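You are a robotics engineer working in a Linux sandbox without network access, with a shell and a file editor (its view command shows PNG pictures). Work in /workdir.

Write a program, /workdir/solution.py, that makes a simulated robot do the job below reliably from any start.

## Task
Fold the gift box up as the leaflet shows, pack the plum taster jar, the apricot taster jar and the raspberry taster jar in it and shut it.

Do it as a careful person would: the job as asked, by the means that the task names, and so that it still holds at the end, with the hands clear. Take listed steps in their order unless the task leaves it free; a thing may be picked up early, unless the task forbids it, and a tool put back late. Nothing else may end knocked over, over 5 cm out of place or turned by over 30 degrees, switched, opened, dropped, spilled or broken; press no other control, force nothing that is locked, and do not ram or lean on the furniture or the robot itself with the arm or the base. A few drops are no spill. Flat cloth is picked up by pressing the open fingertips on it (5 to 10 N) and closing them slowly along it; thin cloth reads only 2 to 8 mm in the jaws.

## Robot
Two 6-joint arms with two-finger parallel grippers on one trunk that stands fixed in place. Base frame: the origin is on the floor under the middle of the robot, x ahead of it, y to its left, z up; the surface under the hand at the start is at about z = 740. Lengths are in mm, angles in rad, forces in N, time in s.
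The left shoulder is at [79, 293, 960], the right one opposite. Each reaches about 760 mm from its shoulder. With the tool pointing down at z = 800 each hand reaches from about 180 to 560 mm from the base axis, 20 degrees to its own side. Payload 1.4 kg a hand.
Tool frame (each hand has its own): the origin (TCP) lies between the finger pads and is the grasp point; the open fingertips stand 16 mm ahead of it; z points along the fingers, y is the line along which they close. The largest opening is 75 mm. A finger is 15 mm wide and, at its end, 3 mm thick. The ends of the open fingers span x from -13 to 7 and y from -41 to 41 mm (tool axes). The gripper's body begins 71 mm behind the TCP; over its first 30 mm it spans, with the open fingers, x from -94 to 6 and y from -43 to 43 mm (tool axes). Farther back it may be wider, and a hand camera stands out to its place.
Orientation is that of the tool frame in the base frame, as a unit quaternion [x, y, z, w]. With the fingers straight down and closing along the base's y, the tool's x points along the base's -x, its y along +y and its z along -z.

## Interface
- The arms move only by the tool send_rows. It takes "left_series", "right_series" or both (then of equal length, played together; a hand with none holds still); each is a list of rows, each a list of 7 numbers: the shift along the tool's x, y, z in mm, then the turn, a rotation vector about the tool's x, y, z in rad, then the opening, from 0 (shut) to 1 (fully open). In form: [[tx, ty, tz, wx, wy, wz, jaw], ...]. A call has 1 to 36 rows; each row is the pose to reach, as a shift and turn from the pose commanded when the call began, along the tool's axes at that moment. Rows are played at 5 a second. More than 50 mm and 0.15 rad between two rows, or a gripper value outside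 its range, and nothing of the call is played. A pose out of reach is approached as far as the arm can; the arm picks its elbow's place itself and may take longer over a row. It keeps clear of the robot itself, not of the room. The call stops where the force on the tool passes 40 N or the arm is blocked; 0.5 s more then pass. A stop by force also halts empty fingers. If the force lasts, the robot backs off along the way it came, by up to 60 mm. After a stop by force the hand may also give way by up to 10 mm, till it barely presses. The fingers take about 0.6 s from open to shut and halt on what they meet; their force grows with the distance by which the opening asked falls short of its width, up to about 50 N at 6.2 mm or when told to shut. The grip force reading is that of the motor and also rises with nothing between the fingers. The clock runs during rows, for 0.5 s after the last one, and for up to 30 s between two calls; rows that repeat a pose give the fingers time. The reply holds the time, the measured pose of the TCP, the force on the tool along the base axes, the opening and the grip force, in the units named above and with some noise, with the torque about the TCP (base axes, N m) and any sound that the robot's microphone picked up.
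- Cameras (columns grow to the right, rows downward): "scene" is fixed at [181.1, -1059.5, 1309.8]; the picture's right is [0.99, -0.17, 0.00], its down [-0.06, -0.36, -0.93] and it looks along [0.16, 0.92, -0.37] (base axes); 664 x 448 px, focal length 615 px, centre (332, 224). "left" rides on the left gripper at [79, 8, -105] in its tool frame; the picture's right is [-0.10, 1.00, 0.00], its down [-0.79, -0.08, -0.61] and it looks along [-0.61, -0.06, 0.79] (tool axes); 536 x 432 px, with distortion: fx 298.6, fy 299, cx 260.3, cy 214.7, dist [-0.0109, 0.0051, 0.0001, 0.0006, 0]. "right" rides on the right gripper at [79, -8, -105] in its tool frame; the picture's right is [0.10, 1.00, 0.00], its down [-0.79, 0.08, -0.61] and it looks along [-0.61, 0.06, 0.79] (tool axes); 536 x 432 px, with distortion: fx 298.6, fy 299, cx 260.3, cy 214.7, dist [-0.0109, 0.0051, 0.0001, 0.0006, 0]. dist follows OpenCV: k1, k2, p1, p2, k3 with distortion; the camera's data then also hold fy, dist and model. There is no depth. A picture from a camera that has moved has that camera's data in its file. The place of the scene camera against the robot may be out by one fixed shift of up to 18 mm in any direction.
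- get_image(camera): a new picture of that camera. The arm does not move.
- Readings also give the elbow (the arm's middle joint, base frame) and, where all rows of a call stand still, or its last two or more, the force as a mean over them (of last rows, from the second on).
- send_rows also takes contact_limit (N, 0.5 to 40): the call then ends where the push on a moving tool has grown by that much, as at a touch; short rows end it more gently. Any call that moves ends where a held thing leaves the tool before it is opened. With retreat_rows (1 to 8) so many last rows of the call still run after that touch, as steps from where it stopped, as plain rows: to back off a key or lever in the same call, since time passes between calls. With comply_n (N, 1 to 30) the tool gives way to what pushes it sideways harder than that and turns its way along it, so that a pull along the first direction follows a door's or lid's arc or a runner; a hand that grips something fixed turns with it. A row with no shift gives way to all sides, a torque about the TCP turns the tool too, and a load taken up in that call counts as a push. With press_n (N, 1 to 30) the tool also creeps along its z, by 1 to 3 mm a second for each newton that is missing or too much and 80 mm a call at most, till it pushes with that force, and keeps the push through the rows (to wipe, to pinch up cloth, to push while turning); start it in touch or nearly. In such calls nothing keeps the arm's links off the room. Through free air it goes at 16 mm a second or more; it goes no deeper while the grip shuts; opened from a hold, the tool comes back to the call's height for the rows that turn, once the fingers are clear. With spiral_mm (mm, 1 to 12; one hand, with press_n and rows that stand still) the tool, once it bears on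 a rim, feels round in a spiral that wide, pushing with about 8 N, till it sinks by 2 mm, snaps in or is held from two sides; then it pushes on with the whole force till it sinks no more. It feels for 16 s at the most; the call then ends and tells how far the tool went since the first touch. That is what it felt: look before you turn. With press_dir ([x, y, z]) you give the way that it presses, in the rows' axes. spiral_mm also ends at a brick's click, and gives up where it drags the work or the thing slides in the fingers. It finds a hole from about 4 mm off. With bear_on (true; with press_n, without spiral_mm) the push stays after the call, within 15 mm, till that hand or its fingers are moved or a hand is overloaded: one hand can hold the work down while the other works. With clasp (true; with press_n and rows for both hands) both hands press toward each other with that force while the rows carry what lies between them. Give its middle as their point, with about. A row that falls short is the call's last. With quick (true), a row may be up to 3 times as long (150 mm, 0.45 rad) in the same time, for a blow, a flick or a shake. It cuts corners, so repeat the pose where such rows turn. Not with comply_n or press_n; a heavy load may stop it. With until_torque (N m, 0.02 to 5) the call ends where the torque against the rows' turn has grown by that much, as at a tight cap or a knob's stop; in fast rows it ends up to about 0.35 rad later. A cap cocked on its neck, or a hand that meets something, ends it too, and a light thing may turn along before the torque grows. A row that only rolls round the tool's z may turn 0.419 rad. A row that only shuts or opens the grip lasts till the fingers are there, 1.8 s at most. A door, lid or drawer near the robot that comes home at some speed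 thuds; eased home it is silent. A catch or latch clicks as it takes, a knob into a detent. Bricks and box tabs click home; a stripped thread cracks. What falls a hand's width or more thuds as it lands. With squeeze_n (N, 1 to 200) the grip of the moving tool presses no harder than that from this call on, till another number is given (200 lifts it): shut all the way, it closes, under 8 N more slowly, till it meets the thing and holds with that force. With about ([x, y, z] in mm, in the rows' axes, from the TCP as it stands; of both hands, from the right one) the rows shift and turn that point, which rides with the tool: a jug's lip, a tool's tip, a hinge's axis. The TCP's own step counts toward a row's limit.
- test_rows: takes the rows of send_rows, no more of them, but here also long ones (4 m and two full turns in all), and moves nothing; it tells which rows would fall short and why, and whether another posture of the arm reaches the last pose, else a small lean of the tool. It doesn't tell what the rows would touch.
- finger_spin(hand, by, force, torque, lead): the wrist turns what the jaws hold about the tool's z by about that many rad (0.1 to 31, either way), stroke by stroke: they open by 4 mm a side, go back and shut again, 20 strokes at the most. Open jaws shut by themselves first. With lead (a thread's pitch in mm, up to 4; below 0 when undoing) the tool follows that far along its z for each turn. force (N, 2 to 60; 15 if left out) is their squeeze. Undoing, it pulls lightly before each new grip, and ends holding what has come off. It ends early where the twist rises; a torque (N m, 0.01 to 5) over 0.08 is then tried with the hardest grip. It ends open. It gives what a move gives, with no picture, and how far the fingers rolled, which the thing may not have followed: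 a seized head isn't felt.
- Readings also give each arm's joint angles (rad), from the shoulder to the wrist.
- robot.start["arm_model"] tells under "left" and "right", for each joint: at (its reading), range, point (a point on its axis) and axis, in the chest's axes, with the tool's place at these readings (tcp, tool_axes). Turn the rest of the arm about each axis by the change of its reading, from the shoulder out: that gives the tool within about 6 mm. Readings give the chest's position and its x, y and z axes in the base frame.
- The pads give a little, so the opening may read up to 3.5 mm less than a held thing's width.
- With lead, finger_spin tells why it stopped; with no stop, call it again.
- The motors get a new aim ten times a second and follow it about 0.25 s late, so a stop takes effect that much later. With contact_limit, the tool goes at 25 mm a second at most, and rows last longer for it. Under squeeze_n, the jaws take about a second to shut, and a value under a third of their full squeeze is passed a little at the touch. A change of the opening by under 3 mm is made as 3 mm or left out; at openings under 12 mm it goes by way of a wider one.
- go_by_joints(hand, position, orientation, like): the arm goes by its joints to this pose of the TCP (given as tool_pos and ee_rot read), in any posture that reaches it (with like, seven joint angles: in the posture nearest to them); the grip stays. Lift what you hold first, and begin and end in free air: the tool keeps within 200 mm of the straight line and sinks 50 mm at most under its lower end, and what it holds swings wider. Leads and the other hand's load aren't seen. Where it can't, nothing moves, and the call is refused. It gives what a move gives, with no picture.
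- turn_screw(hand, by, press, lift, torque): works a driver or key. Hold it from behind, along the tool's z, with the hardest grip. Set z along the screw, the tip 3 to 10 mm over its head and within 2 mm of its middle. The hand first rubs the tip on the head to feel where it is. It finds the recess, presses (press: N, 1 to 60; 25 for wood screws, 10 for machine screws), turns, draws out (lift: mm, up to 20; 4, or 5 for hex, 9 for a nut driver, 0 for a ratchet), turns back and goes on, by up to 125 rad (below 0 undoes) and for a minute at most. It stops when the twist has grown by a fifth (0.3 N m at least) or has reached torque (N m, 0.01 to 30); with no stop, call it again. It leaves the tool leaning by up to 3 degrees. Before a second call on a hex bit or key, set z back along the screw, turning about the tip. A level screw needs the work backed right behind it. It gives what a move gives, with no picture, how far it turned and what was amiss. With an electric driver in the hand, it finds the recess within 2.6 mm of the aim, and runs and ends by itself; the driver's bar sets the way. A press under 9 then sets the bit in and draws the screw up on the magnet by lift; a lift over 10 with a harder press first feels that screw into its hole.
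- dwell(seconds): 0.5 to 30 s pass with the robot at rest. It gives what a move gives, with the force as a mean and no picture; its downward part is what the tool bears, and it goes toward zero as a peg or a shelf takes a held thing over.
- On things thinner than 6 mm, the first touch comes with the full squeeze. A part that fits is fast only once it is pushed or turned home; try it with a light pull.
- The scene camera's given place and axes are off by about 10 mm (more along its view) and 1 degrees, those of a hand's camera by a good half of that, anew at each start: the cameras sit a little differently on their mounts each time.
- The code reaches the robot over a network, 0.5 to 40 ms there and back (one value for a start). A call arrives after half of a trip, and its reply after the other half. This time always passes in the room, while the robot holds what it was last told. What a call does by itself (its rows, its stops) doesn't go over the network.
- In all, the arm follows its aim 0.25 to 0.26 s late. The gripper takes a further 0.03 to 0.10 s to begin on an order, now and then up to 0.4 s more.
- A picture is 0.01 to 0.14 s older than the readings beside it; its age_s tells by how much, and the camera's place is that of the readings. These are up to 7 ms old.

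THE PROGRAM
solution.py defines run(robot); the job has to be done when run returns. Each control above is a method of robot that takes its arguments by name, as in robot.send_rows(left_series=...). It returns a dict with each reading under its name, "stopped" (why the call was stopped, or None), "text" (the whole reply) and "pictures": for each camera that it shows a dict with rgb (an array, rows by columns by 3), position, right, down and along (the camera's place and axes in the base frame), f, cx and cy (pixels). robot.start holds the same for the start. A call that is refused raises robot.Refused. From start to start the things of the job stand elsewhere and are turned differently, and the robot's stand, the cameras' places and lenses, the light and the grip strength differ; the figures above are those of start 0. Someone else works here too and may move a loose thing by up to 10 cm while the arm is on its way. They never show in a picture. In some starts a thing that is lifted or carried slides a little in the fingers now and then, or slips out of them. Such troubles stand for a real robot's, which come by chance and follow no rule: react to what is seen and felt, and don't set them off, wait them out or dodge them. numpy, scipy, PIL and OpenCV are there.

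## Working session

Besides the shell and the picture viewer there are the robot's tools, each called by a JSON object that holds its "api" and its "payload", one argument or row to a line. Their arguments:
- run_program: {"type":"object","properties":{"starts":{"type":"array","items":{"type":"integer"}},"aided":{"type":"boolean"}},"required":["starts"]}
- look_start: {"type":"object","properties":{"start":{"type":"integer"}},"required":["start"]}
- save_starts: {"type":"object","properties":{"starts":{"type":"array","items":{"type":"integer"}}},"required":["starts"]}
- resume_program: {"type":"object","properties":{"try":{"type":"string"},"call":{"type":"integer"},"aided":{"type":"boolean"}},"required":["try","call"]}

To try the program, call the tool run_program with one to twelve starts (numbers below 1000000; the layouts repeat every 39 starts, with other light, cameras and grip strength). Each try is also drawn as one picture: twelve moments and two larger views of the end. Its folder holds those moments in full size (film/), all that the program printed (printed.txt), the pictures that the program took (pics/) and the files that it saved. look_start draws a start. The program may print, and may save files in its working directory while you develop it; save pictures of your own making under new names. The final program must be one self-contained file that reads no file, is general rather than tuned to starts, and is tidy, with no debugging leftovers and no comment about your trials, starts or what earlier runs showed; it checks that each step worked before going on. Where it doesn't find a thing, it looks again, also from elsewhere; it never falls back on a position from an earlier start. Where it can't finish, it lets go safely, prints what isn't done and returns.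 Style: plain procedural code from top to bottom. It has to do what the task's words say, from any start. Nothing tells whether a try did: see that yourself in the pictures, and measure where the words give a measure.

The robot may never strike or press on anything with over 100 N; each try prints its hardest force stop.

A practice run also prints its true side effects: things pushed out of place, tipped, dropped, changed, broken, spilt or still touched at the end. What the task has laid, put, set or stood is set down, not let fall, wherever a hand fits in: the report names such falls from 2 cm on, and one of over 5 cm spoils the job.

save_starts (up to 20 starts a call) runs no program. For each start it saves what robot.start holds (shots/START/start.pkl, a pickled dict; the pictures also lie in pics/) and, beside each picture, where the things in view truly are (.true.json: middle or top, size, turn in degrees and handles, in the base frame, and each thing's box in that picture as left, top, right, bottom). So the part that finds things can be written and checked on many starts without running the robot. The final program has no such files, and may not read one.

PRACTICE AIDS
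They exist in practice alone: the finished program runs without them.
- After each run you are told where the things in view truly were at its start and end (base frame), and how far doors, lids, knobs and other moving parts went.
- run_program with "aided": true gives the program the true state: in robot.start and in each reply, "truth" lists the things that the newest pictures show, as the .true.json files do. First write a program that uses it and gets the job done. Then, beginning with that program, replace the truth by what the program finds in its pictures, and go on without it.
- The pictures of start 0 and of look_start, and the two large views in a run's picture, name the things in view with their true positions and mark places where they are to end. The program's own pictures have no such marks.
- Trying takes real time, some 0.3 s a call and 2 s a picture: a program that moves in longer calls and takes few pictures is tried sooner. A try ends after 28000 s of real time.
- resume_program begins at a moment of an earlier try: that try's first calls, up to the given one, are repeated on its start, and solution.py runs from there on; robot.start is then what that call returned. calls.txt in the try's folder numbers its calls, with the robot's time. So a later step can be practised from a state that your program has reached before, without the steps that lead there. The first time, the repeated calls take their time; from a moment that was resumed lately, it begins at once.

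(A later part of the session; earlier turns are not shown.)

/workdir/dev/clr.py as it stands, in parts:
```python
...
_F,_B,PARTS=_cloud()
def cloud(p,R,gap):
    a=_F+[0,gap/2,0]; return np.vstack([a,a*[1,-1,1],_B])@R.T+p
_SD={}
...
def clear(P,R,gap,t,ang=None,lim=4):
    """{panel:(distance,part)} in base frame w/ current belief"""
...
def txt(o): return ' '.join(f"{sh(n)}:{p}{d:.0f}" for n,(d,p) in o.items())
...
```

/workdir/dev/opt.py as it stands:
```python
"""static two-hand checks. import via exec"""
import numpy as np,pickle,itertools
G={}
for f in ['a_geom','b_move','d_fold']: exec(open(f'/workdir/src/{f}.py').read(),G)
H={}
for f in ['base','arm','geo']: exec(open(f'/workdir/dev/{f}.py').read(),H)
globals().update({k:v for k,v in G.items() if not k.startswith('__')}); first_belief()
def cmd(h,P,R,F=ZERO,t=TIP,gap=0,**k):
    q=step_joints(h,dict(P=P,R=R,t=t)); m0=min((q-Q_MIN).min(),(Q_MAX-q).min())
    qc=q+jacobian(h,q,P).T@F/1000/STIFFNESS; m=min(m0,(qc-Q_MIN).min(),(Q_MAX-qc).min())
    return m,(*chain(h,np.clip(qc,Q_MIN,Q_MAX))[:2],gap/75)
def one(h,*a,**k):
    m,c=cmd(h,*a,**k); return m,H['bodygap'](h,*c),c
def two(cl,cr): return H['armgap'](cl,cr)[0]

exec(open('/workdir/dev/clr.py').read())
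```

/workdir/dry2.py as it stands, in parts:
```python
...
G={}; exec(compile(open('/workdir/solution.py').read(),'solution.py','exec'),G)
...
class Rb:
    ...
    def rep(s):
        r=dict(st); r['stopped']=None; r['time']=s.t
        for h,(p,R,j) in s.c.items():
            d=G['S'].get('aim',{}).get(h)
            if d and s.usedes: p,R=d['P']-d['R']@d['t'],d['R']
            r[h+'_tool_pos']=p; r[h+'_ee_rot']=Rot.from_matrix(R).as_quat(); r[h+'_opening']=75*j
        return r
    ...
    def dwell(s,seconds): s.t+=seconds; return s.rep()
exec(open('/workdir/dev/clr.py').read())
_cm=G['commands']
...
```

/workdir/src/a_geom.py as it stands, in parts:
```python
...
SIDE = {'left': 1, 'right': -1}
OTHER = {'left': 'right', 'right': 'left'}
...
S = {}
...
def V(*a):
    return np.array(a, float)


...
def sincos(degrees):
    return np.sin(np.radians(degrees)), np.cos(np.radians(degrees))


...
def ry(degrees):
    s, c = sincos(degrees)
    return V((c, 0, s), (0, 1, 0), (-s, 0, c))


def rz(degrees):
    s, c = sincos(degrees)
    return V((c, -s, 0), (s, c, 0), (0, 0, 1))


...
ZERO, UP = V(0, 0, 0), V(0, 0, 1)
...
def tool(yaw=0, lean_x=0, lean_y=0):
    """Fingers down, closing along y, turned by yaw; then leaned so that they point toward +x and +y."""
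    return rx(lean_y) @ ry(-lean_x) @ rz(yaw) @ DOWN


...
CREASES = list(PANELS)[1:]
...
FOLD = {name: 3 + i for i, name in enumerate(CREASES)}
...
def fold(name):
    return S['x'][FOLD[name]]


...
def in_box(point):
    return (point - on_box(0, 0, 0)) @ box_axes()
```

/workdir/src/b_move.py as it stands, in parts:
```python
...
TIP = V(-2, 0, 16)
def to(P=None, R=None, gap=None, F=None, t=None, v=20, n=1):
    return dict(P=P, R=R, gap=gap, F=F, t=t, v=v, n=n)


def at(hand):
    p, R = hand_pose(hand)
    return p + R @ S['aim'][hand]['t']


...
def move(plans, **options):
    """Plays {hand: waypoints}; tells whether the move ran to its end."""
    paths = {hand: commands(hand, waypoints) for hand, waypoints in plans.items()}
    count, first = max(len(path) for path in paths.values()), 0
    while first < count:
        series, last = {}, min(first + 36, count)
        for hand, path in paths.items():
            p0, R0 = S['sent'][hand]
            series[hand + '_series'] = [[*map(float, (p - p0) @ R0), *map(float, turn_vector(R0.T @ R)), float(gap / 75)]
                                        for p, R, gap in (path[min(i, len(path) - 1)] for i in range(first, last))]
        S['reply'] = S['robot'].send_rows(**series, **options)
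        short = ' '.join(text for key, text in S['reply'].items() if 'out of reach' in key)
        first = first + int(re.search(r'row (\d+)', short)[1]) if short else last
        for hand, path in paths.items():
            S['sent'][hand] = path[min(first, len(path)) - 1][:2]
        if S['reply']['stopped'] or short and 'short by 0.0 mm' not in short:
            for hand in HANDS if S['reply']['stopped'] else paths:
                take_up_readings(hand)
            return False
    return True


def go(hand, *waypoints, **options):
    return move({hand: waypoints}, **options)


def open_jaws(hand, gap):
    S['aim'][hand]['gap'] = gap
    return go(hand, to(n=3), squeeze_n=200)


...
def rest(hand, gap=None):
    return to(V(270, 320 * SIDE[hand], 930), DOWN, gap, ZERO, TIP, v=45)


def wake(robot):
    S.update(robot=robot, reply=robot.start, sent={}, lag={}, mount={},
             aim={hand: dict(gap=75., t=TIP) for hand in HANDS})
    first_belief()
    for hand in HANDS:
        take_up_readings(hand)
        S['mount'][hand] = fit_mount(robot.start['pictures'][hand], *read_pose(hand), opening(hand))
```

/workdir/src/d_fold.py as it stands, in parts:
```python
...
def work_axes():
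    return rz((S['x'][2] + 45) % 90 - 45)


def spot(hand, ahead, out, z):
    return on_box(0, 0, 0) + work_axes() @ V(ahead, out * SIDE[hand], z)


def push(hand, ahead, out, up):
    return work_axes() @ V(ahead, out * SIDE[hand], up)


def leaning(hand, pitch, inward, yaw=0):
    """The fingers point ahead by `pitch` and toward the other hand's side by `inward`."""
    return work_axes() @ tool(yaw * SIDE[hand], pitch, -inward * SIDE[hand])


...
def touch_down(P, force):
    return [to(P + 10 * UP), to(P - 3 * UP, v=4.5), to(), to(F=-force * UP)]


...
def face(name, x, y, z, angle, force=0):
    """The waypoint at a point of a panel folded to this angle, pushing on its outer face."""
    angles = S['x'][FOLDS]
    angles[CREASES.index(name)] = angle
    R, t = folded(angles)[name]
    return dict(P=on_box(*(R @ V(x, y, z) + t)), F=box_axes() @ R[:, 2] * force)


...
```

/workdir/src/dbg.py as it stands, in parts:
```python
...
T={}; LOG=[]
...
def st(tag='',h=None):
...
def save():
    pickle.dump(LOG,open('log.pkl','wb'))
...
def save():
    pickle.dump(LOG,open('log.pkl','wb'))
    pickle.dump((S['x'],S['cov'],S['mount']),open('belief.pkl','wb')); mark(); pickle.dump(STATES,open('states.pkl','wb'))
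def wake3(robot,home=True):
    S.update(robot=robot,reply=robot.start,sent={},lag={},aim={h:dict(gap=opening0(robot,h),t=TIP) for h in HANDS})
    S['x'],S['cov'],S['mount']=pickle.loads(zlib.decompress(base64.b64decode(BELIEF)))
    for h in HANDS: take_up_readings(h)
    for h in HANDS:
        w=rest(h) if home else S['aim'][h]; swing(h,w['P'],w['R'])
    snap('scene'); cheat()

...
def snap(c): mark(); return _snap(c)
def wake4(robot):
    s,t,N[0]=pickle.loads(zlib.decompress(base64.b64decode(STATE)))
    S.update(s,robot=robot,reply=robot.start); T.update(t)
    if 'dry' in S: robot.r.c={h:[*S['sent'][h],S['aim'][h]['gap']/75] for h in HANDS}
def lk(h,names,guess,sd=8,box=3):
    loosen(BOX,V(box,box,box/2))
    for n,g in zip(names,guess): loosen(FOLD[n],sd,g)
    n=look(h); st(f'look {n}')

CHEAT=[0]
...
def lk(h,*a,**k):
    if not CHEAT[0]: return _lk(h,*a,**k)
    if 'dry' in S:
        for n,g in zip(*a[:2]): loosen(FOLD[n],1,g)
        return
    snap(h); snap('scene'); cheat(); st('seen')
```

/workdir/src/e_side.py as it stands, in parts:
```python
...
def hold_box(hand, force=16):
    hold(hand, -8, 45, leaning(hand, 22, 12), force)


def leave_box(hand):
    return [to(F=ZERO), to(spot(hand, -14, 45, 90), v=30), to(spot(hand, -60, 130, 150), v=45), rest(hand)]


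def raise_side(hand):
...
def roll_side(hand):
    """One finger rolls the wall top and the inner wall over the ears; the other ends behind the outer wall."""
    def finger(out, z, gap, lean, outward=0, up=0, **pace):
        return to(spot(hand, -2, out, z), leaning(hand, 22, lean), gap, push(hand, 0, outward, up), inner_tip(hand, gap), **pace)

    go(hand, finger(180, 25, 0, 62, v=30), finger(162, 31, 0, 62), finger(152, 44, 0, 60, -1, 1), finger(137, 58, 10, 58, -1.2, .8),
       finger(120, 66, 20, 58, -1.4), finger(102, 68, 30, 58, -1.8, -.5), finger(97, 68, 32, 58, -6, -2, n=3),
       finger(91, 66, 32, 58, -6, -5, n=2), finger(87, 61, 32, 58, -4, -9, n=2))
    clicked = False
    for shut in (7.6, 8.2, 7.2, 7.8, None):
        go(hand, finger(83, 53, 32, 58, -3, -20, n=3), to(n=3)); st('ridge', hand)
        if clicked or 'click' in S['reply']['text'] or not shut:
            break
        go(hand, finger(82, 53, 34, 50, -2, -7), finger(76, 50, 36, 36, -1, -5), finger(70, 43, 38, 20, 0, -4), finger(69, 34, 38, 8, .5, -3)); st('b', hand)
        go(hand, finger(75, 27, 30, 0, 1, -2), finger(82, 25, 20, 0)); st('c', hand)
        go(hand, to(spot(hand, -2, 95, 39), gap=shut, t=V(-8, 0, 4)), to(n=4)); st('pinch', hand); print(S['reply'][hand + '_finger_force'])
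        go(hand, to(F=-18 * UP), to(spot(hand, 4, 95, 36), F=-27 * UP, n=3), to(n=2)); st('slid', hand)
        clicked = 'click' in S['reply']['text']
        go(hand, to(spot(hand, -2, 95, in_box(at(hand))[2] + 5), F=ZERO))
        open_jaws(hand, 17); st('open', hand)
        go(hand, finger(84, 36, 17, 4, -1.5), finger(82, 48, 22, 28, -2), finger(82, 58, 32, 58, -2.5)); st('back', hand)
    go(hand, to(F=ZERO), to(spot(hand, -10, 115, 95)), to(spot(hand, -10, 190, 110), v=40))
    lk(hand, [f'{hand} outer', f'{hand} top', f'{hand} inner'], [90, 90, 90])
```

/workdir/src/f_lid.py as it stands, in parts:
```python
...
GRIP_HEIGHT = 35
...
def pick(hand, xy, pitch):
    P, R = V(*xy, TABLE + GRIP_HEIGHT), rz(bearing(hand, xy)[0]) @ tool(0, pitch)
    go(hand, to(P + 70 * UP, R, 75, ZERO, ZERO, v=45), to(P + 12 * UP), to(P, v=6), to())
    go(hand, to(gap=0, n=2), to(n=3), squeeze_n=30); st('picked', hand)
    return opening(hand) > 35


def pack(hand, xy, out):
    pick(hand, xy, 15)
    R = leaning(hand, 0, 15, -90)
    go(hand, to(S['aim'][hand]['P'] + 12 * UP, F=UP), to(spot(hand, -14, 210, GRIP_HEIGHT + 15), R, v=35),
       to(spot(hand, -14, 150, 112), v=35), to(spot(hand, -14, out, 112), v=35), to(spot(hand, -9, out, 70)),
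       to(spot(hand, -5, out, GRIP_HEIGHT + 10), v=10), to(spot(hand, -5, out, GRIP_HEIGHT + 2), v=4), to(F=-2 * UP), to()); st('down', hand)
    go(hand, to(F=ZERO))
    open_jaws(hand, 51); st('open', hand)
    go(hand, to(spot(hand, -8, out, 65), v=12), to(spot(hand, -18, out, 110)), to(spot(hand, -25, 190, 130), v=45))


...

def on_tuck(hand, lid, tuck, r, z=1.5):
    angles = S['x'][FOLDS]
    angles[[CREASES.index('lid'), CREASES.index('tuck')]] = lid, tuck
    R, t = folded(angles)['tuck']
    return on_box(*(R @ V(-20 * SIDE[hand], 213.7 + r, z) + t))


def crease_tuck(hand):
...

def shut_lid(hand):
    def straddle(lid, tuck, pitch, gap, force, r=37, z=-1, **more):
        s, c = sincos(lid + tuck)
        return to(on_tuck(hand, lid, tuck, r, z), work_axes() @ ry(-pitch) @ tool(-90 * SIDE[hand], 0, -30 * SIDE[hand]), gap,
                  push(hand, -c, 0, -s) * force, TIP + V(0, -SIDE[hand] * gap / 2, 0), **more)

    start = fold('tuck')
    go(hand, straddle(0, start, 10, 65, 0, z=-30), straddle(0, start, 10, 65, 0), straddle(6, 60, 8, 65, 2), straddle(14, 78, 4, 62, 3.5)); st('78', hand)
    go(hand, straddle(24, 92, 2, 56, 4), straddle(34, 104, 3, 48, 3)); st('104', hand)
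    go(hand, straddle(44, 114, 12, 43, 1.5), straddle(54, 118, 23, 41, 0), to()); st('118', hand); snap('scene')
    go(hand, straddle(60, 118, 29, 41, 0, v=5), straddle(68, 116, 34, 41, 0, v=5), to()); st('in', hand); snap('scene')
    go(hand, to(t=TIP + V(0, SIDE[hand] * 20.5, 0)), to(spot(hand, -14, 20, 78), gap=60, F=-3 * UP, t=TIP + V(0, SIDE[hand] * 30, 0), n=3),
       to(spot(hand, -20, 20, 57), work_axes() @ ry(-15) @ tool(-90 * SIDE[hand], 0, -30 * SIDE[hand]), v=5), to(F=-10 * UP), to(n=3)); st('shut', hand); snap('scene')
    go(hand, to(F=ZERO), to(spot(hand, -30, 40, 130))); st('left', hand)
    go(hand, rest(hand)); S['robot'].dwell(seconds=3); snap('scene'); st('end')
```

{"api": "resume_program", "payload": {
  "try": "051_start10",
  "call": 202,
  "aided": true
}}

```text
start 10: the program ran to its end; ended at 580 s after 61 calls; force stops 0; side effects: none; picture: runs/052_start10/film.png
truly, at the start (base frame, mm): gift box middle [369.0, -13.0, 741.0], turned -93.0 degrees; plum taster jar middle [291.0, 211.0, 758.0], turned 40.0 degrees; gift box inside top [373.0, -13.0, 743.0], turned -93.0 degrees; apricot taster jar middle [475.0, 266.0, 758.0], turned 54.0 degrees; raspberry taster jar middle [398.0, -356.0, 758.0], turned 122.0 degrees; gift box right wall top middle [360.0, -169.0, 741.0], turned to 0.0 degrees (shut 90.0, open 0.0); gift box right inner wall middle [358.0, -199.0, 741.0], turned to 0.0 degrees (shut 90.0, open 0.0); gift box left inner wall middle [381.0, 174.0, 741.0], turned to 0.0 degrees (shut 90.0, open 0.0); gift box right outer wall middle [362.0, -138.0, 741.0], turned to -0.0 degrees (shut 90.0, open 0.0); gift box left wall top middle [379.0, 144.0, 741.0], turned to 0.0 degrees (shut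 90.0, open 0.0); gift box left outer wall middle [377.0, 113.0, 741.0], turned to -0.0 degrees (shut 90.0, open 0.0); gift box right front ear middle [282.0, -126.0, 741.0], turned to -0.0 degrees (shut 90.0, open 0.0); gift box left front ear middle [297.0, 111.0, 741.0], turned to -0.0 degrees (shut 90.0, open 0.0); gift box right back ear middle [442.0, -136.0, 741.0], turned to 0.0 degrees (shut 90.0, open 0.0); gift box left back ear middle [457.0, 101.0, 741.0], turned to 0.0 degrees (shut 90.0, open 0.0); gift box right lid wing middle [525.0, -129.0, 741.0], turned to 0.0 degrees (shut 90.0, open 0.0)
truly, at the end (base frame, mm): gift box middle [456.0, -20.0, 741.0], turned -87.0 degrees; plum taster jar middle [455.0, 25.0, 761.0], turned -74.0 degrees; gift box inside top [460.0, -20.0, 743.0], turned -87.0 degrees; apricot taster jar middle [454.0, -27.0, 761.0], turned -88.0 degrees; raspberry taster jar middle [464.0, -69.0, 761.0], turned -149.0 degrees; gift box right lid wing middle [475.0, -126.0, 832.0], turned to -7.1 degrees (shut 90.0, open 0.0); gift box right front ear middle [431.0, -117.0, 768.0], turned to 89.5 degrees (shut 90.0, open 0.0); gift box right wall top middle [462.0, -115.0, 796.0], turned to 92.7 degrees (shut 90.0, open 0.0); gift box right outer wall middle [462.0, -118.0, 769.0], turned to 89.5 degrees (shut 90.0, open 0.0); gift box left lid wing middle [449.0, 68.0, 814.0], turned to 87.7 degrees (shut 90.0, open 0.0); gift box right inner wall middle [461.0, -111.0, 769.0], turned to 86.5 degrees (shut 90.0, open 0.0); gift box left wall top middle [450.0, 75.0, 796.0], turned to 92.8 degrees (shut 90.0, open 0.0); gift box tuck flap middle [403.0, -23.0, 865.0], turned to 31.8 degrees (shut 90.0, open 0.0); gift box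 left outer wall middle [450.0, 78.0, 769.0], turned to 89.5 degrees (shut 90.0, open 0.0); gift box left inner wall middle [451.0, 71.0, 769.0], turned to 86.5 degrees (shut 90.0, open 0.0); gift box right back ear middle [491.0, -113.0, 767.0], turned to 89.5 degrees (shut 90.0, open 0.0)
truly, parts that move: gift box right wall top turns from 90 (shut) to 0 (open) degrees: 0 at the start, 0 to 94.4 on the way, 92.7 at the end; gift box right inner wall turns from 90 (shut) to 0 (open) degrees: 0 at the start, 0 to 111.8 on the way, 86.5 at the end; gift box left inner wall turns from 90 (shut) to 0 (open) degrees: 0 at the start, 0 to 109.6 on the way, 86.5 at the end; gift box right outer wall turns from 90 (shut) to 0 (open) degrees: -0 at the start, -0 to 91 on the way, 89.5 at the end; gift box left wall top turns from 90 (shut) to 0 (open) degrees: 0 at the start, 0 to 99.1 on the way, 92.8 at the end; gift box left outer wall turns from 90 (shut) to 0 (open) degrees: -0 at the start, -0 to 90.4 on the way, 89.5 at the end; gift box right front ear turns from 90 (shut) to 0 (open) degrees: -0 at the start, -0 to 103.4 on the way, 89.5 at the end; gift box left front ear turns from 90 (shut) to 0 (open) degrees: -0 at the start, -0 to 90 on the way, 89.5 at the end
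```

```bash
cd /workdir; cat > pr.sh <<'E'
#!/bin/bash
# pr.sh RUN [a,b] [regex of crease names to drop]
cat /workdir/runs/$1_*/printed.txt | sed 's/ de\[[^]]*\]//; s/tuck?17//; s/([0-9-]*)//g; s/rot\[[^]]*\]//; s/[lr][fb]e[=?][0-9]* //g; s/  */ /g' | sed -E "s/ (${3:-zzz})[=?]-?[0-9]+//g" | cut -c1-230 | sed -n "${2:-1,200}p"
E
./pr.sh 052 1,200 'front|back|[lr][oti]'
```

```text
#205 picked tip[-520.8 -91.4 32.5] err[ 2.2 -2.4 -2.5] op41.8 box[429. -27. -90.] t0 tuck=13
#206 down tip[-46.7 5.6 46.9] err[ 7.3 10.6 9.9] op41.8 box[429. -28. -90.] t4 tuck?13
#208 open tip[-46.9 6.2 47.4] err[ 7.1 11.2 10.4] op50.8 box[429. -28. -90.] t3 lid=-2 tuck?13
#211 seen box[429. -28. -90.] t0 tuck=16
[[430.0, 17.0, 761.0], [332.0, 375.0, 758.0], [404.0, -360.0, 758.0]]
#214 picked tip[-401.5 -100.5 31.7] err[ 1.5 -3.5 -3.3] op41.8 box[429. -28. -90.] t0 tuck?16
#215 down tip[ 6.5 3.5 47. ] err[ 6.5 8.5 10. ] op41.8 box[429. -28. -90.] t2 tuck?16
#217 open tip[ 6.7 4.2 47.4] err[ 6.7 9.2 10.4] op50.8 box[429. -28. -90.] t0 lid=-4 tuck?16
#220 seen box[429. -28. -90.] t0 tuck=17
[[431.0, 16.0, 761.0], [428.0, -35.0, 761.0], [404.0, -360.0, 758.0]]
#223 picked tip[329.9 -26.8 32.2] err[-2.1 -1.8 -2.8] op41.8 box[429. -28. -90.] t0
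#224 down tip[46.5 9.7 49.7] err[-7.5 14.7 12.7] op41.8 box[429. -28. -90.] t2 lid=-2
#226 open tip[46.4 10.6 50.6] err[-7.6 15.6 13.6] op50.8 box[429. -28. -90.] t1 lid=-5
#229 seen box[429. -28. -90.] t0
[[431.0, 17.0, 761.0], [428.0, -35.0, 761.0], [432.0, -77.0, 761.0]]
#231 hold tip[-54.1 -8.4 37. ] err[-2.1 -3.4 0. ] op0.0 box[429. -28. -90.] t0
#233 wing tip[ 81.1 81.1 129.1] err[25.1 37.1 25.1] op0.0 box[434. -24. -87.] t0 lid=4 rw=24
#236 seen box[434. -24. -87.] t0 lid=2 rw=12
#238 hold tip[49.6 -9.4 35.9] err[-2.4 -4.4 -1.1] op0.0 box[434. -24. -87.] t0 lid=2 tuck=12 rw=12
#239 wing tip[-57.6 44.7 109.3] err[-1.6 8.1 6.8] op0.0 box[434. -24. -87.] t0 lid=-2 tuck?12 lw=160 rw=12
#242 seen box[434. -24. -87.] t0 tuck?12 lw=82 rw=12
#245 pinch tip[ 19.7 51.8 185. ] err[-0.3 0.2 -2.7] op2.4 box[434. -24. -87.] t0 lid=2 tuck=10 lw=82 rw=12
#246 folded tip[ 20.2 33.2 163.5] err[ 0.2 -2.4 -1.6] op2.4 box[435. -24. -87.] t2 lid=3 tuck=82 lw=82 rw=12
#251 seen box[434. -24. -87.] t0 lid=3 tuck=39 lw=82 rw=12
#252 78 tip[ 20.8 -9.4 159.5] err[ 0.8 -2.7 -0.5] op62.1 box[434. -24. -87.] t0 lid=20 tuck=67 lw=82 rw=12
#253 104 tip[ 20.7 -24.8 120.2] err[0.7 5.2 1.9] op47.9 box[454. -20. -85.] t0 lid=46 tuck=69 lw=88 rw=10
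#254 118 tip[ 18.9 -37.3 86.7] err[-1.1 0.2 4. ] op42.2 box[459. -18. -85.] t0 lid=65 tuck=62 lw=88 rw=-7
#256 in tip[ 19.3 -42. 61.8] err[-0.7 0.4 2.2] op42.2 box[460. -18. -85.] t0 lid=77 tuck=60 lw=88 rw=-18
#258 shut tip[ 19.7 -16.6 59.9] err[-0.3 3.4 2.9] op60.2 box[460. -18. -85.] t0 lid=86 tuck=31 lw?88 rw=-26
#260 left tip[ 39.7 -29.3 130.9] err[-0.3 0.7 0.9] op59.8 box[456. -20. -87.] t0 lid=50 tuck=32 lw=88 rw=-7
#263 end box[456. -20. -87.] t0 lid?50 tuck=32 lw=88 rw=-7
 
```

View /workdir/runs/052_start10/film.png

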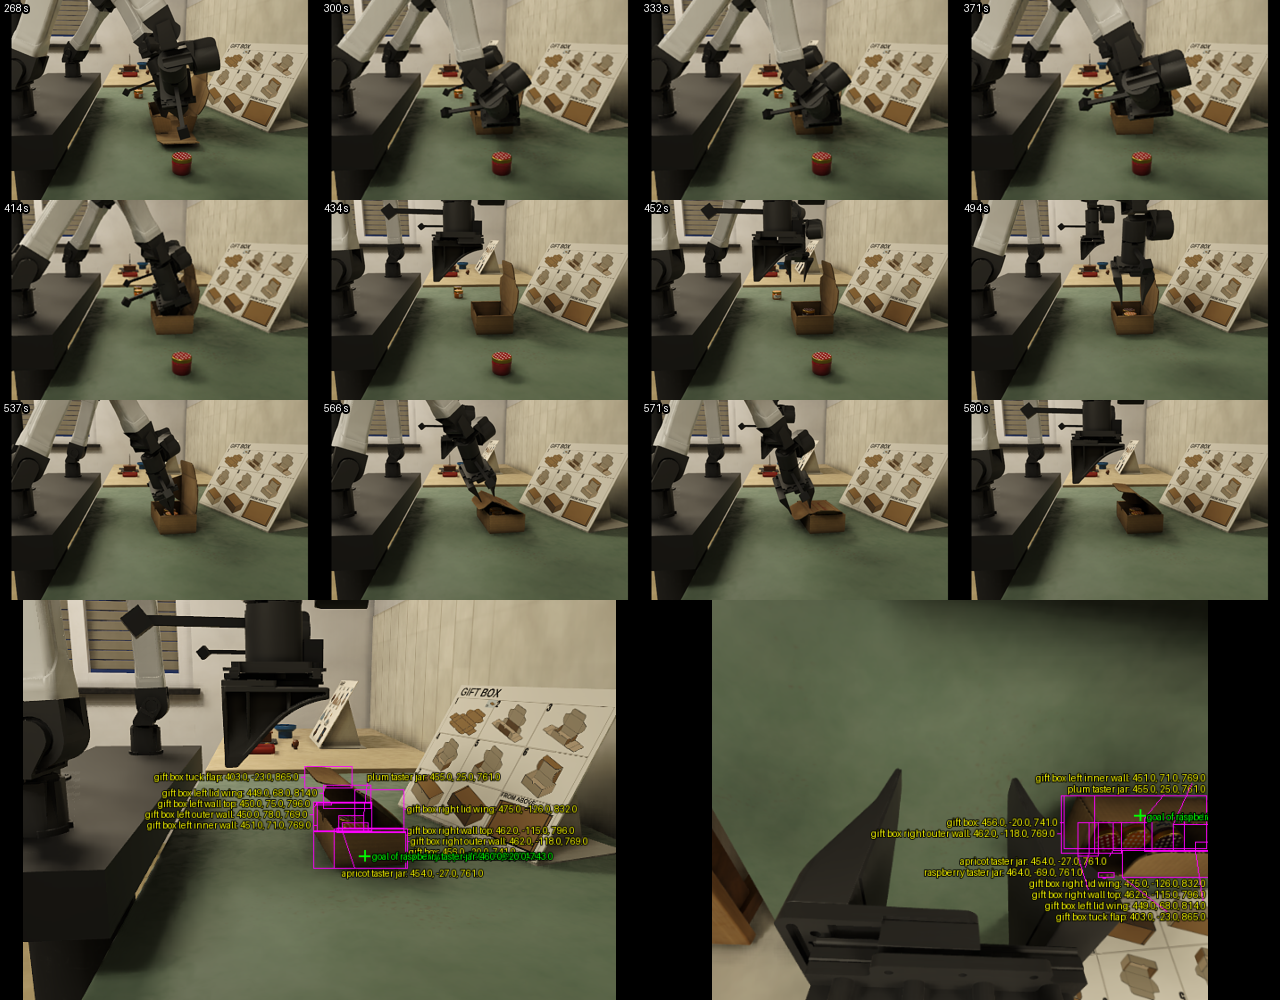

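```bash
cd /workdir; cat > /tmp/o1.py <<'E'
exec(open('/workdir/dev/opt.py').read())
np.set_printoptions(precision=1,suppress=True)
print(np.c_[H['_fi'],H['_js'],H['_X']])
E
python3 /tmp/o1.py; ls runs/052_start10/film runs/052_start10/pics | head -60; grep -n "" runs/052_start10/calls.txt | sed -n 225,240p | cut -c1-200
```

```text
[[   0.     0.     0.9   -5.     2.6   46.5]
 [   0.     0.   -93.1   11.7   10.4   51.8]
 [   0.     0.  -233.6  -18.1   -6.    70.5]
 [   1.     0.     9.8    3.    -5.9   34.1]
 [   1.     0.    66.1   -2.2   18.4   32.3]
 [   1.     0.    70.3   -3.1   -8.7   29.3]
 [   1.     0.     0.4    4.9   52.3   51.3]
 [   2.     0.    -7.1  -26.3  -35.4    6.1]
 [   2.     0.     7.2   -4.6  -64.     7.3]
 [   3.     0.   -97.8   -7.5  -93.6    6.4]
 [   3.     0.   -85.8  -56.5  -63.3   11.3]
 [   3.     0.    18.6   55.5  -73.9   17.2]
 [   3.     0.     2.6  -53.9  -61.4   11.7]
 [   3.     0.   -43.1   59.1  -81.6    8.7]
 [   3.     0.   -48.5  -70.7  -61.     1.3]
 [   3.     0.    98.6    2.  -114.6    4. ]
 [   3.     0.    74.4    3.5 -122.    13.1]
 [   3.     1.    13.2   11.1   13.2    7.7]
 [   3.    -1.     3.8   39.5    4.3    9. ]
 [   3.     1.   -14.8  -17.6  -32.4    6.1]
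 [   3.    -1.   -15.5  -26.5  -34.7    2.1]
 [   3.     1.   -26.5   13.7  -17.9   10.6]
 [   3.    -1.   -39.4   -5.8  -16.9    4.2]
 [   3.     1.   -94.2   18.9  -57.8    7. ]
 [   3.    -1.  -104.2  -19.1  -57.6    1.5]]
runs/052_start10/film:
00_268s.png
01_300s.png
02_333s.png
03_371s.png
04_414s.png
05_434s.png
06_452s.png
07_494s.png
08_537s.png
09_566s.png
10_571s.png
11_580s.png

runs/052_start10/pics:
249_scene.json
249_scene.png
250_scene.json
250_scene.png
257_left.json
257_left.png
258_scene.json
258_scene.png
266_left.json
266_left.png
267_scene.json
267_scene.png
275_right.json
275_right.png
276_scene.json
276_scene.png
282_right.json
282_right.png
283_scene.json
283_scene.png
288_left.json
288_left.png
289_scene.json
289_scene.png
297_right.json
297_right.png
298_scene.json
298_scene.png
302_scene.json
302_scene.png
304_scene.json
304_scene.png
306_scene.json
306_scene.png
310_scene.json
310_scene.png
225:225 489.7 s send_rows
226:226 491.1 s send_rows
227:227 493.6 s send_rows
228:228 493.6 s get_image
229:229 493.6 s get_image
230:230 497.0 s send_rows
231:231 503.5 s send_rows
232:232 511.3 s send_rows
233:233 512.0 s send_rows
234:234 514.3 s send_rows
235:235 514.3 s get_image
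236:236 514.4 s get_image
237:237 519.9 s send_rows
238:238 526.4 s send_rows
239:239 534.2 s send_rows
240:240 536.5 s send_rows
```

```bash
cd /workdir; python3 - <<'E'
from PIL import Image
d='runs/052_start10/'
ims=[Image.open(d+f).convert('RGB') for f in ('film/07_494s.png','film/05_434s.png','film/08_537s.png')]
print(ims[0].size)
W=Image.new('RGB',(1500,760))
for i,im in enumerate(ims):
    w,h=im.size
    W.paste(im.crop((int(w*.2),0,int(w*.62),int(h*.8))).resize((500,650)).point(lambda v:min(255,int(255*(v/255)**.6))),(500*i,0))
W.crop((0,0,1500,650)).save('/tmp/a.png')
E
```

```text
(640, 400)
```

View /tmp/a.png

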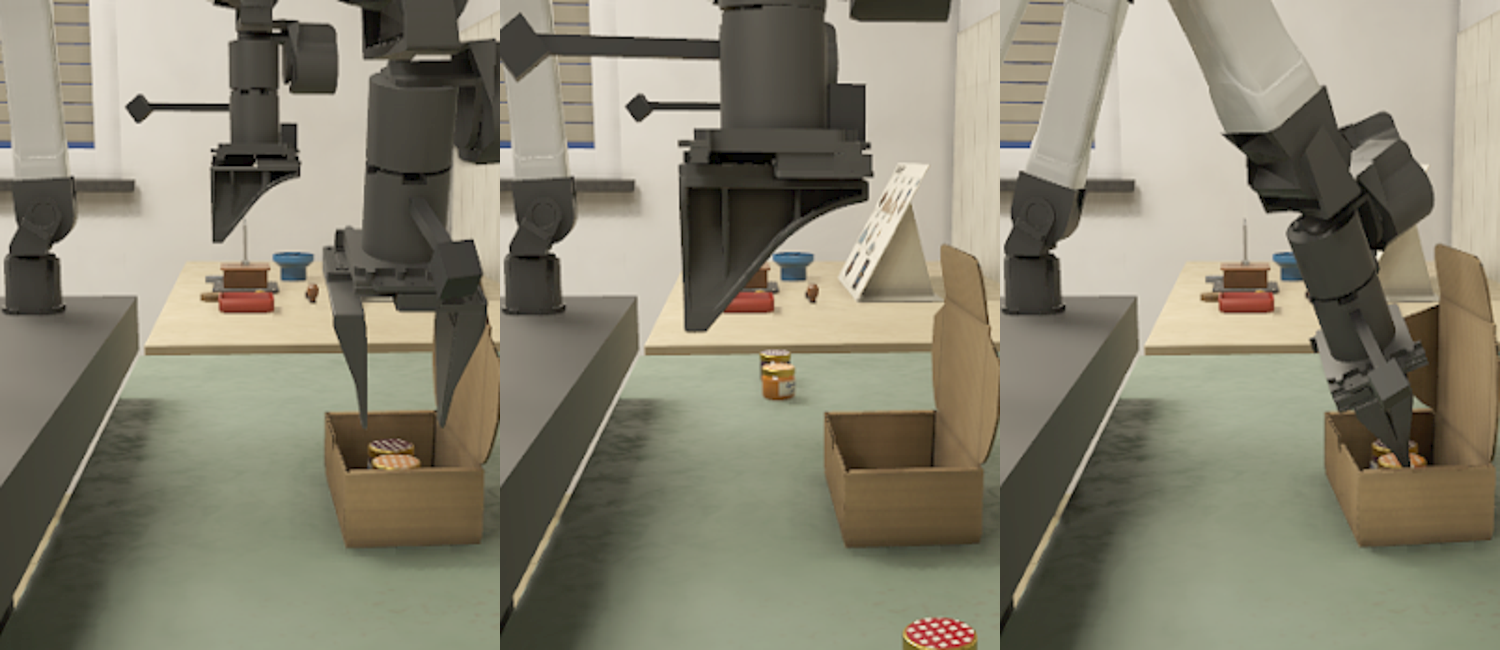

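```bash
cd /workdir; python3 - <<'E'
s=open('dev/clr.py').read()
s=s.replace('''def cloud(p,R,gap):
    a=_F+[0,gap/2,0]; return np.vstack([a,a*[1,-1,1],_B])@R.T+p''','''_M=np.array([(x,r*np.cos(a),4+r*1.15*np.sin(a)) for x in np.arange(38,101,10) for r in (15,32) for a in np.arange(0,6.28,.35)]+[(x,y,z) for x in (-35,-15,0,15,35) for y in (-38,0,38) for z in (20,40,60,80,100)])
PARTS=np.r_[PARTS,['motor']*len(_M)]
HAND=['left']
def cloud(p,R,gap):
    h=HAND[0]; q=G['joints_for'](h,p,R); d=np.degrees(q); R4=G['rz'](d[0])@G['ry'](d[1]+d[2]+d[3]-180)
    a=_F+[0,gap/2,0]; return np.vstack([np.vstack([a,a*[1,-1,1],_B])@R.T+p,_M@R4.T+p+R@[-44,0,-166.3]])''')
open('dev/clr.py','w').write(s)
s=open('dry2.py').read()
s=s.replace("    seen={}\n","    seen={}; HAND[0]=hand\n")
open('dry2.py','w').write(s)
E
python3 dry2.py 10 429 -27 -90 -c
cat > /tmp/o1.py <<'E'
exec(open('/workdir/dev/opt.py').read())
np.set_printoptions(precision=2,suppress=True)
S['x'][:3]=428,-27,-90
for n in CREASES:
    if n.split()[-1] in('front','back','ear','outer','top','inner'): S['x'][FOLD[n]]=90
S['x'][FOLD['tuck']]=13
h='left'
def sc(ah,out,yaw,pitch,lean,jars,z=39):
    P=spot(h,ah,out,z); R=work_axes()@ry(-lean)@rz(yaw)@tool(0,pitch)
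    m,b,c=one(h,P,R,t=ZERO,gap=51)
    if m<.2: return -9,''
    o={k:v for k,v in clear(P,R,51,ZERO,lim=30).items() if k not in('base','table')}
    pts=cloud(P,R,51)
    for i,j in enumerate(jars):
        d=pts-spot(h,*j,0); o[f'j{i}']=(round(float(np.hypot(np.maximum(np.hypot(d[:,0],d[:,1])-21.5,0),np.maximum(d[:,2]-40,0)).min()),1),'')
    return min(v[0] for v in o.values()),f'{m:.2f} '+txt({k:v for k,v in o.items() if v[0]<14})
for name,outs,ahs,jars in (('side',(38,44,52),(-20,-12,-5,0,8),[]),('mid',(0,),(-22,-12,-5,0,8),[])):
    res=[(*sc(ah,out,yaw,pitch,lean,jars),ah,out,yaw,pitch,lean) for ah in ahs for out in outs for yaw in (-90,-75,-60,-45,-30,-15,0,15) for pitch in (10,20,30,40,50) for lean in (0,)]
    res.sort(reverse=True)
    print(name); [print(r) for r in res[:14]]
E
python3 /tmp/o1.py
```

```text
  touch [('job', 998), ('pack', 801)] l tuck:motor
  touch [('job', 998), ('pack', 804)] l tuck:motor
  touch [('job', 998), ('pack', 805)] l tuck:motor
  touch [('job', 998), ('pack', 806)] l tuck:motor
[[291.0, 211.0, 758.0], [475.0, 266.0, 758.0], [398.0, -356.0, 758.0]]
  touch [('job', 998), ('pack', 801)] l tuck:motor
  touch [('job', 998), ('pack', 804)] l tuck:motor
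  touch [('job', 998), ('pack', 805)] l tuck:motor
  touch [('job', 998), ('pack', 806)] l tuck:motor
[[291.0, 211.0, 758.0], [475.0, 266.0, 758.0], [398.0, -356.0, 758.0]]
  touch [('job', 998), ('pack', 801)] r tuck:motor
  touch [('job', 998), ('pack', 804)] r tuck:motor
  touch [('job', 998), ('pack', 805)] r tuck:motor
  touch [('job', 998), ('pack', 806)] r tuck:motor
[[291.0, 211.0, 758.0], [475.0, 266.0, 758.0], [398.0, -356.0, 758.0]]
  touch [('job', 1002), ('fold_wing', 829)] r rw:fing+,tip+,tip-
  touch [('job', 1002), ('fold_wing', 829)] l lw:fing-,tip+,tip-
  touch [('job', 1003), ('crease_tuck', 848)] r tuck:fing-
  touch [('job', 1003), ('crease_tuck', 849)] r tuck:fing-,tip+,tip-
  touch [('job', 1003), ('crease_tuck', 851)] r tuck:fing-
  touch [('job', 1003), ('crease_tuck', 852)] r tuck:tip-
  touch [('job', 1003), ('shut_lid', 862)] r tuck:fing+,tip+,tip- lid:tip-
  touch [('job', 1003), ('shut_lid', 863)] r lid:tip- tuck:fing-,tip-
  touch [('job', 1003), ('shut_lid', 864)] r tuck:fing-
  touch [('job', 1003), ('shut_lid', 866)] r front:tip+
time 137
side
(12.6, '0.94 front:fing+13', 0, 38, 15, 40, 0)
(10.3, '0.78 front:fing+10', 8, 38, 15, 50, 0)
(9.5, '0.93 front:fing+10', -5, 38, 15, 40, 0)
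(9.1, '0.94 front:fing+13 lfe:fing+13 lt:fing+9 li:fing+9', 0, 44, 15, 40, 0)
(9.1, '0.94 front:fing+10 lfe:fing+13 lt:fing+9 li:fing+9', -5, 44, 15, 40, 0)
(8.8, '1.08 front:fing+10 lid:body9 tuck:motor9 lfe:fing+13 lt:fing+10 li:fing+9', -12, 44, 15, 30, 0)
(8.7, '1.18 lfe:fing+13 lt:fing+9 li:fing+9', -12, 38, 0, 30, 0)
(8.7, '1.18 front:fing-12 lfe:fing+13 lt:fing+9 li:fing+9', -20, 38, 0, 30, 0)
(8.7, '1.15 lid:body12 tuck:motor9 lfe:fing+13 lw:body13 lt:fing+9 li:fing+9', -5, 38, 0, 30, 0)
(8.6, '1.07 front:fing+10 lid:body9 tuck:motor9', -12, 38, 15, 30, 0)
(8.4, '0.79 front:fing+10 lfe:fing+12 lt:fing+8 li:fing+8', 8, 44, 15, 50, 0)
(7.9, '0.95 lid:body8 tuck:body10 lfe:fing+13 lt:fing+9 li:fing+9', 8, 44, 15, 40, 0)
(7.9, '0.94 lid:body8 tuck:body10', 8, 38, 15, 40, 0)
(6.6, '1.08 lfe:fing+13 lo:fing+13 lt:fing+7 li:fing+7', 8, 38, 0, 40, 0)
mid
(21.8, '1.04 ', 0, 0, 0, 40, 0)
(18.2, '0.91 ', 8, 0, 0, 50, 0)
(18.1, '1.04 ', 8, 0, 0, 40, 0)
(17.9, '1.03 ', -5, 0, 0, 40, 0)
(17.2, '1.01 ', -12, 0, 0, 30, 0)
(13.0, '0.90 front:fing+13', 0, 0, 0, 50, 0)
(12.6, '1.20 front:fing-13', 0, 0, -15, 40, 0)
(12.6, '0.92 front:fing+13', 0, 0, 15, 40, 0)
(12.4, '1.03 front:fing+12', -12, 0, 0, 40, 0)
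(10.5, '1.05 front:fing+10', -22, 0, 0, 30, 0)
(10.4, '0.98 lid:body12 tuck:motor10', -5, 0, 0, 30, 0)
(10.3, '1.11 front:fing-10', 8, 0, -15, 50, 0)
(10.3, '0.76 front:fing+10', 8, 0, 15, 50, 0)
(9.6, '0.90 front:fing+10', -5, 0, 0, 50, 0)
```

```bash
cd /workdir
python3 - <<'E'
s=open('src/e_side.py').read()
a=s.index("    clicked = False\n"); b=s.index("    go(hand, to(F=ZERO), to(spot(hand, -10, 115, 95))")
s=s[:a]+'''    clicks = S['clicks']
    for attempt in range(4):
        go(hand, finger(83, 53, 32, 58, -3, -20, n=3), to(n=3)); st('ridge', hand)
        if S['clicks'] > clicks or attempt == 3:
            break
        go(hand, finger(82, 53, 34, 50, -2, -7), finger(76, 50, 36, 36, -1, -5), finger(70, 43, 38, 20, 0, -4), finger(69, 32, 38, 8, .5, -3),
           finger(74, 24, 30, 0, 1, -3), finger(82, 22, 20, 0, 0, -1)); st('c', hand)
        for gap in (8, 8.2, 7.8, 8.4, 8):
            go(hand, to(spot(hand, -2, 95, 36), gap=gap, F=ZERO, t=V(-8, 0, 4)), to(n=4)); st(f"pinch {S['reply'][hand + '_finger_force']}", hand)
            if S['reply'][hand + '_finger_force'] < 22:
                go(hand, to(F=-14 * UP), to(spot(hand, 4, 95, 33), F=-26 * UP, n=4), to(n=2)); st('slid', hand)
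                go(hand, to(spot(hand, -2, 95, in_box(at(hand))[2] + 4), F=ZERO))
            open_jaws(hand, 15); st('open', hand)
            if S['clicks'] > clicks:
                break
            go(hand, to(spot(hand, -2, 95, 36), v=8))
        go(hand, finger(84, 36, 17, 4, -1.5), finger(82, 48, 22, 28, -2), finger(82, 58, 32, 58, -2.5)); st('back', hand)
'''+s[b:]
open('src/e_side.py','w').write(s)
s=open('src/b_move.py').read()
s=s.replace("        short = ' '.join(","        S['clicks'] += S['reply']['text'].count('click')\n        short = ' '.join(")
s=s.replace("sent={}, lag={}, mount={},","sent={}, lag={}, mount={}, clicks=0,")
open('src/b_move.py','w').write(s)
s=open('src/dbg.py').read()
s=s.replace("    S.update(s,robot=robot,reply=robot.start); T.update(t)","    S['clicks']=0; S.update(s,robot=robot,reply=robot.start); T.update(t)")
s=s.replace("def wake3(robot,home=True):\n","def wake3(robot,home=True):\n    S['clicks']=0\n")
open('src/dbg.py','w').write(s)
s=open('dry2.py').read()
s=s.replace("r['time']=s.t\n","r['time']=s.t; r['text']='click' if s.t%40<8 else ''\n")
open('dry2.py','w').write(s)
s=open('src/f_lid.py').read()
a=s.index("def pack("); b=s.index("def on_tuck")
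s=s[:a]+'''def pack(hand, xy, ahead, out, pitch):
    pick(hand, xy, pitch)
    R, z = leaning(hand, pitch, 0, 8 if out else 0), GRIP_HEIGHT + 3
    go(hand, to(S['aim'][hand]['P'] + 48 * UP, F=UP), to(spot(hand, -25, 170, z + 48), R, v=40),
       to(spot(hand, -25, 135, z + 68), v=40), to(spot(hand, -25, out, z + 68), v=40), to(spot(hand, ahead, out, z + 42)),
       to(spot(hand, ahead, out, z + 8), v=12), to(spot(hand, ahead, out, z - 2), v=4), to(F=-2 * UP), to()); st('down', hand)
    go(hand, to(F=ZERO))
    open_jaws(hand, 51); st('open', hand)
    go(hand, to(spot(hand, ahead - 6, out, z + 25), v=12), to(spot(hand, -35, out, 105)), to(spot(hand, -40, 190, 130), v=45))


# ---------------------------------------------------------------- the lid

def hold_jar(hand):
    R = leaning(hand, 22, 18, -90)
    go(hand, to(spot(hand, -70, 150, 150), R, 0, ZERO, TIP, v=45), to(spot(hand, -50, 45, 120), v=45),
       to(spot(hand, -25, 40, 62)), *touch_down(spot(hand, -21, 40, 40), 16))


def leave_jar(hand):
    return [to(F=ZERO), to(spot(hand, -25, 40, 62)), to(spot(hand, -50, 45, 120), v=35), to(spot(hand, -70, 150, 150), v=45), rest(hand)]


def fold_wing(hand):
    name, s = f'{hand} wing', SIDE[hand]

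    def sweep(a, force):
        return to(**face(name, -s * np.interp(a, (50, 110), (126, 121)), 151, np.interp(a, (-10, 20, 80, 130), (-6, 0, 0, -6)), a, force),
                  R=work_axes() @ tool(-s * np.interp(a, (40, 110), (68, 90)), np.interp(a, (40, 100, 170), (0, 13, 30)),
                                       -s * np.interp(a, (40, 110), (55, 45))))

    P = face(name, -s * 126, 151, -24, fold(name))['P']
    go(hand, to(P + push(hand, -60, 120, 20), sweep(0, 0)['R'], 0, ZERO, TIP, v=45), to(P + push(hand, 0, 60, 10), v=35), to(P),
       *[sweep(a, 2.8) for a in range(-10, 51, 10)]); st('50', hand)
    go(hand, *[sweep(a, 2.8) for a in range(60, 181, 15)], to(n=2)); st('wing', hand)
    go(hand, *[sweep(a, 0) for a in (145, 125, 105, 85, 65)], to(spot(hand, 0, 190, 110), v=35))
    lk(hand, [name], [88])


'''+s[b:]
a=s.index("def shut_lid(")
s=s[:a]+'''def shut_lid(hand):
    def straddle(lid, tuck, pitch, gap, force, r=39, z=-1, **more):
        s, c = sincos(lid + tuck)
        return to(on_tuck(hand, lid, tuck, r, z), work_axes() @ ry(-pitch) @ tool(-90 * SIDE[hand], 0, -38 * SIDE[hand]), gap,
                  push(hand, -c, 0, -s) * force, TIP + V(0, -SIDE[hand] * gap / 2, 0), **more)

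    start = fold('tuck')
    go(hand, straddle(0, start, 5, 65, 0, 42, -30), straddle(0, start, 5, 65, 0, 42), straddle(6, start + 6, 5, 65, 1, 42),
       straddle(9, 62, 3, 65, 2.5, 41), straddle(10, 80, 0, 65, 4)); st('80', hand)
    go(hand, straddle(10, 95, -4, 62, 4.5), straddle(12, 110, -10, 58, 4.5)); st('110', hand)
    go(hand, straddle(22, 114, -10, 50, 4), straddle(28, 116, -6, 42, 2), to()); st('116', hand)
    go(hand, straddle(40, 118, 8, 41, 0), straddle(54, 118, 23, 41, 0), to()); st('118', hand); snap('scene')
    go(hand, straddle(60, 118, 29, 41, 0, v=5), straddle(68, 116, 34, 41, 0, v=5), to()); st('in', hand); snap('scene')
    go(hand, to(t=TIP + V(0, SIDE[hand] * 20.5, 0)), to(spot(hand, -14, 20, 78), gap=60, F=-3 * UP, t=TIP + V(0, SIDE[hand] * 30, 0), n=3),
       to(spot(hand, -20, 20, 57), work_axes() @ ry(-15) @ tool(-90 * SIDE[hand], 0, -30 * SIDE[hand]), v=5), to(F=-10 * UP), to(n=3)); st('shut', hand); snap('scene')
    go(hand, to(F=ZERO), to(spot(hand, -30, 40, 130))); st('left', hand)
    go(hand, rest(hand)); S['robot'].dwell(seconds=3); snap('scene'); st('end')
'''
open('src/f_lid.py','w').write(s)
E
cat > src/x10.py <<'E'
def job(robot):
    wake4(robot); CHEAT[0]=1
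    roll_side('right')
    move({'left':leave_box('left'),'right':[rest('right')]}); hold_box('right')
    raise_side('left'); roll_side('left')
    move({'right':leave_box('right'),'left':[rest('left')]})
    snap('scene')
    for n,h,where in (('plum','left',(17,0,42)),('apricot','left',(-22,38,30)),('raspberry','right',(-22,38,30))):
        xy=V(*T[n+' taster jar']['centre'][:2])
        if 'dry' in S: xy=V(380,450*SIDE[h])
        pack(h,xy,*where); lk(h,[],[]); print([in_box(V(*T[m+' taster jar']['centre'])) for m in ('plum','apricot','raspberry')])
        go(h,rest(h))
    for h in ('right','left'):
        o=OTHER[h]
        hold_jar(o); st('hold',o); fold_wing(h); move({h:[rest(h)],o:leave_jar(o)})
    crease_tuck('left'); shut_lid('left')
E
./state.sh 051 134; ./mk2 d_fold e_side f_lid dbg sta x10; python3 dry2.py 10 429 -27 -90 -c | grep -v roll_side
```

```text
  touch [('job', 1005)] l base:tip+
  touch [('job', 1005), ('hold_box', 741)] r base:tip+,tip-
  touch [('job', 1006), ('raise_side', 749)] l li:fing+
  touch [('job', 1006), ('raise_side', 750)] l li:tip+
  touch [('job', 1007)] r base:tip+,tip-
[array([-238., -137.,   18.]), array([-293.,   47.,   18.]), array([329., -30.,  18.])]
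[array([-238., -137.,   18.]), array([-293.,   47.,   18.]), array([329., -30.,  18.])]
[array([-238., -137.,   18.]), array([-293.,   47.,   18.]), array([329., -30.,  18.])]
  touch [('job', 1016), ('fold_wing', 835)] r rw:fing-,tip+,tip-
  touch [('job', 1016), ('fold_wing', 837)] r lid:tip-
  touch [('job', 1016), ('fold_wing', 835)] l lw:fing+,tip+,tip-
  touch [('job', 1016), ('fold_wing', 837)] l lid:tip+
  touch [('job', 1017), ('crease_tuck', 855)] l tuck:fing+,tip+
  touch [('job', 1017), ('crease_tuck', 856)] l tuck:fing+,tip+,tip-
  touch [('job', 1017), ('crease_tuck', 857)] l tuck:tip+
  touch [('job', 1017), ('crease_tuck', 858)] l tuck:fing+
  touch [('job', 1017), ('crease_tuck', 859)] l tuck:tip+
  touch [('job', 1017), ('shut_lid', 869)] l tuck:tip-
   !! [('job', 1017), ('shut_lid', 869), ('f', 898)] {'left lim': 0.0}  array([-0.5,  1.1,  0.6,  1.4, -0.6, -1.1])
  touch [('job', 1017), ('shut_lid', 871)] l lid:tip+ tuck:fing+,tip+
  touch [('job', 1017), ('shut_lid', 872)] l lid:fing+,tip+ tuck:fing+
  touch [('job', 1017), ('shut_lid', 873)] l tuck:body,fing+
  touch [('job', 1017), ('shut_lid', 875)] l front:tip-
time 183
```

```bash
cd /workdir; sed -i "s/crease_tuck('left'); shut_lid('left')/crease_tuck('right'); shut_lid('right')/" src/x10.py; sed -i "s/V(-20 \* SIDE\[hand\], 213.7/V(-30 * SIDE[hand], 213.7/; s/spot(hand, -14, 20, 78)/spot(hand, -14, 30, 78)/; s/spot(hand, -20, 20, 57)/spot(hand, -20, 30, 57)/" src/f_lid.py; ./mk2 d_fold e_side f_lid dbg sta x10; python3 dry2.py 10 429 -27 -90; cat src/x5.py | head -8
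```

```text
[array([-238., -137.,   18.]), array([-293.,   47.,   18.]), array([329., -30.,  18.])]
[array([-238., -137.,   18.]), array([-293.,   47.,   18.]), array([329., -30.,  18.])]
[array([-238., -137.,   18.]), array([-293.,   47.,   18.]), array([329., -30.,  18.])]
time 182
def job(robot):
    wake4(robot); CHEAT[0]=1; snap('scene'); cheat(); go('right',rest('right'))
    for h in HANDS:
        o=OTHER[h]
        hold_box(o)
        fold_ear(h,'front'); fold_ear(h,'back')
        if h=='left': move({o:leave_box(o),h:[rest(h)]})
    raise_side('right')
```

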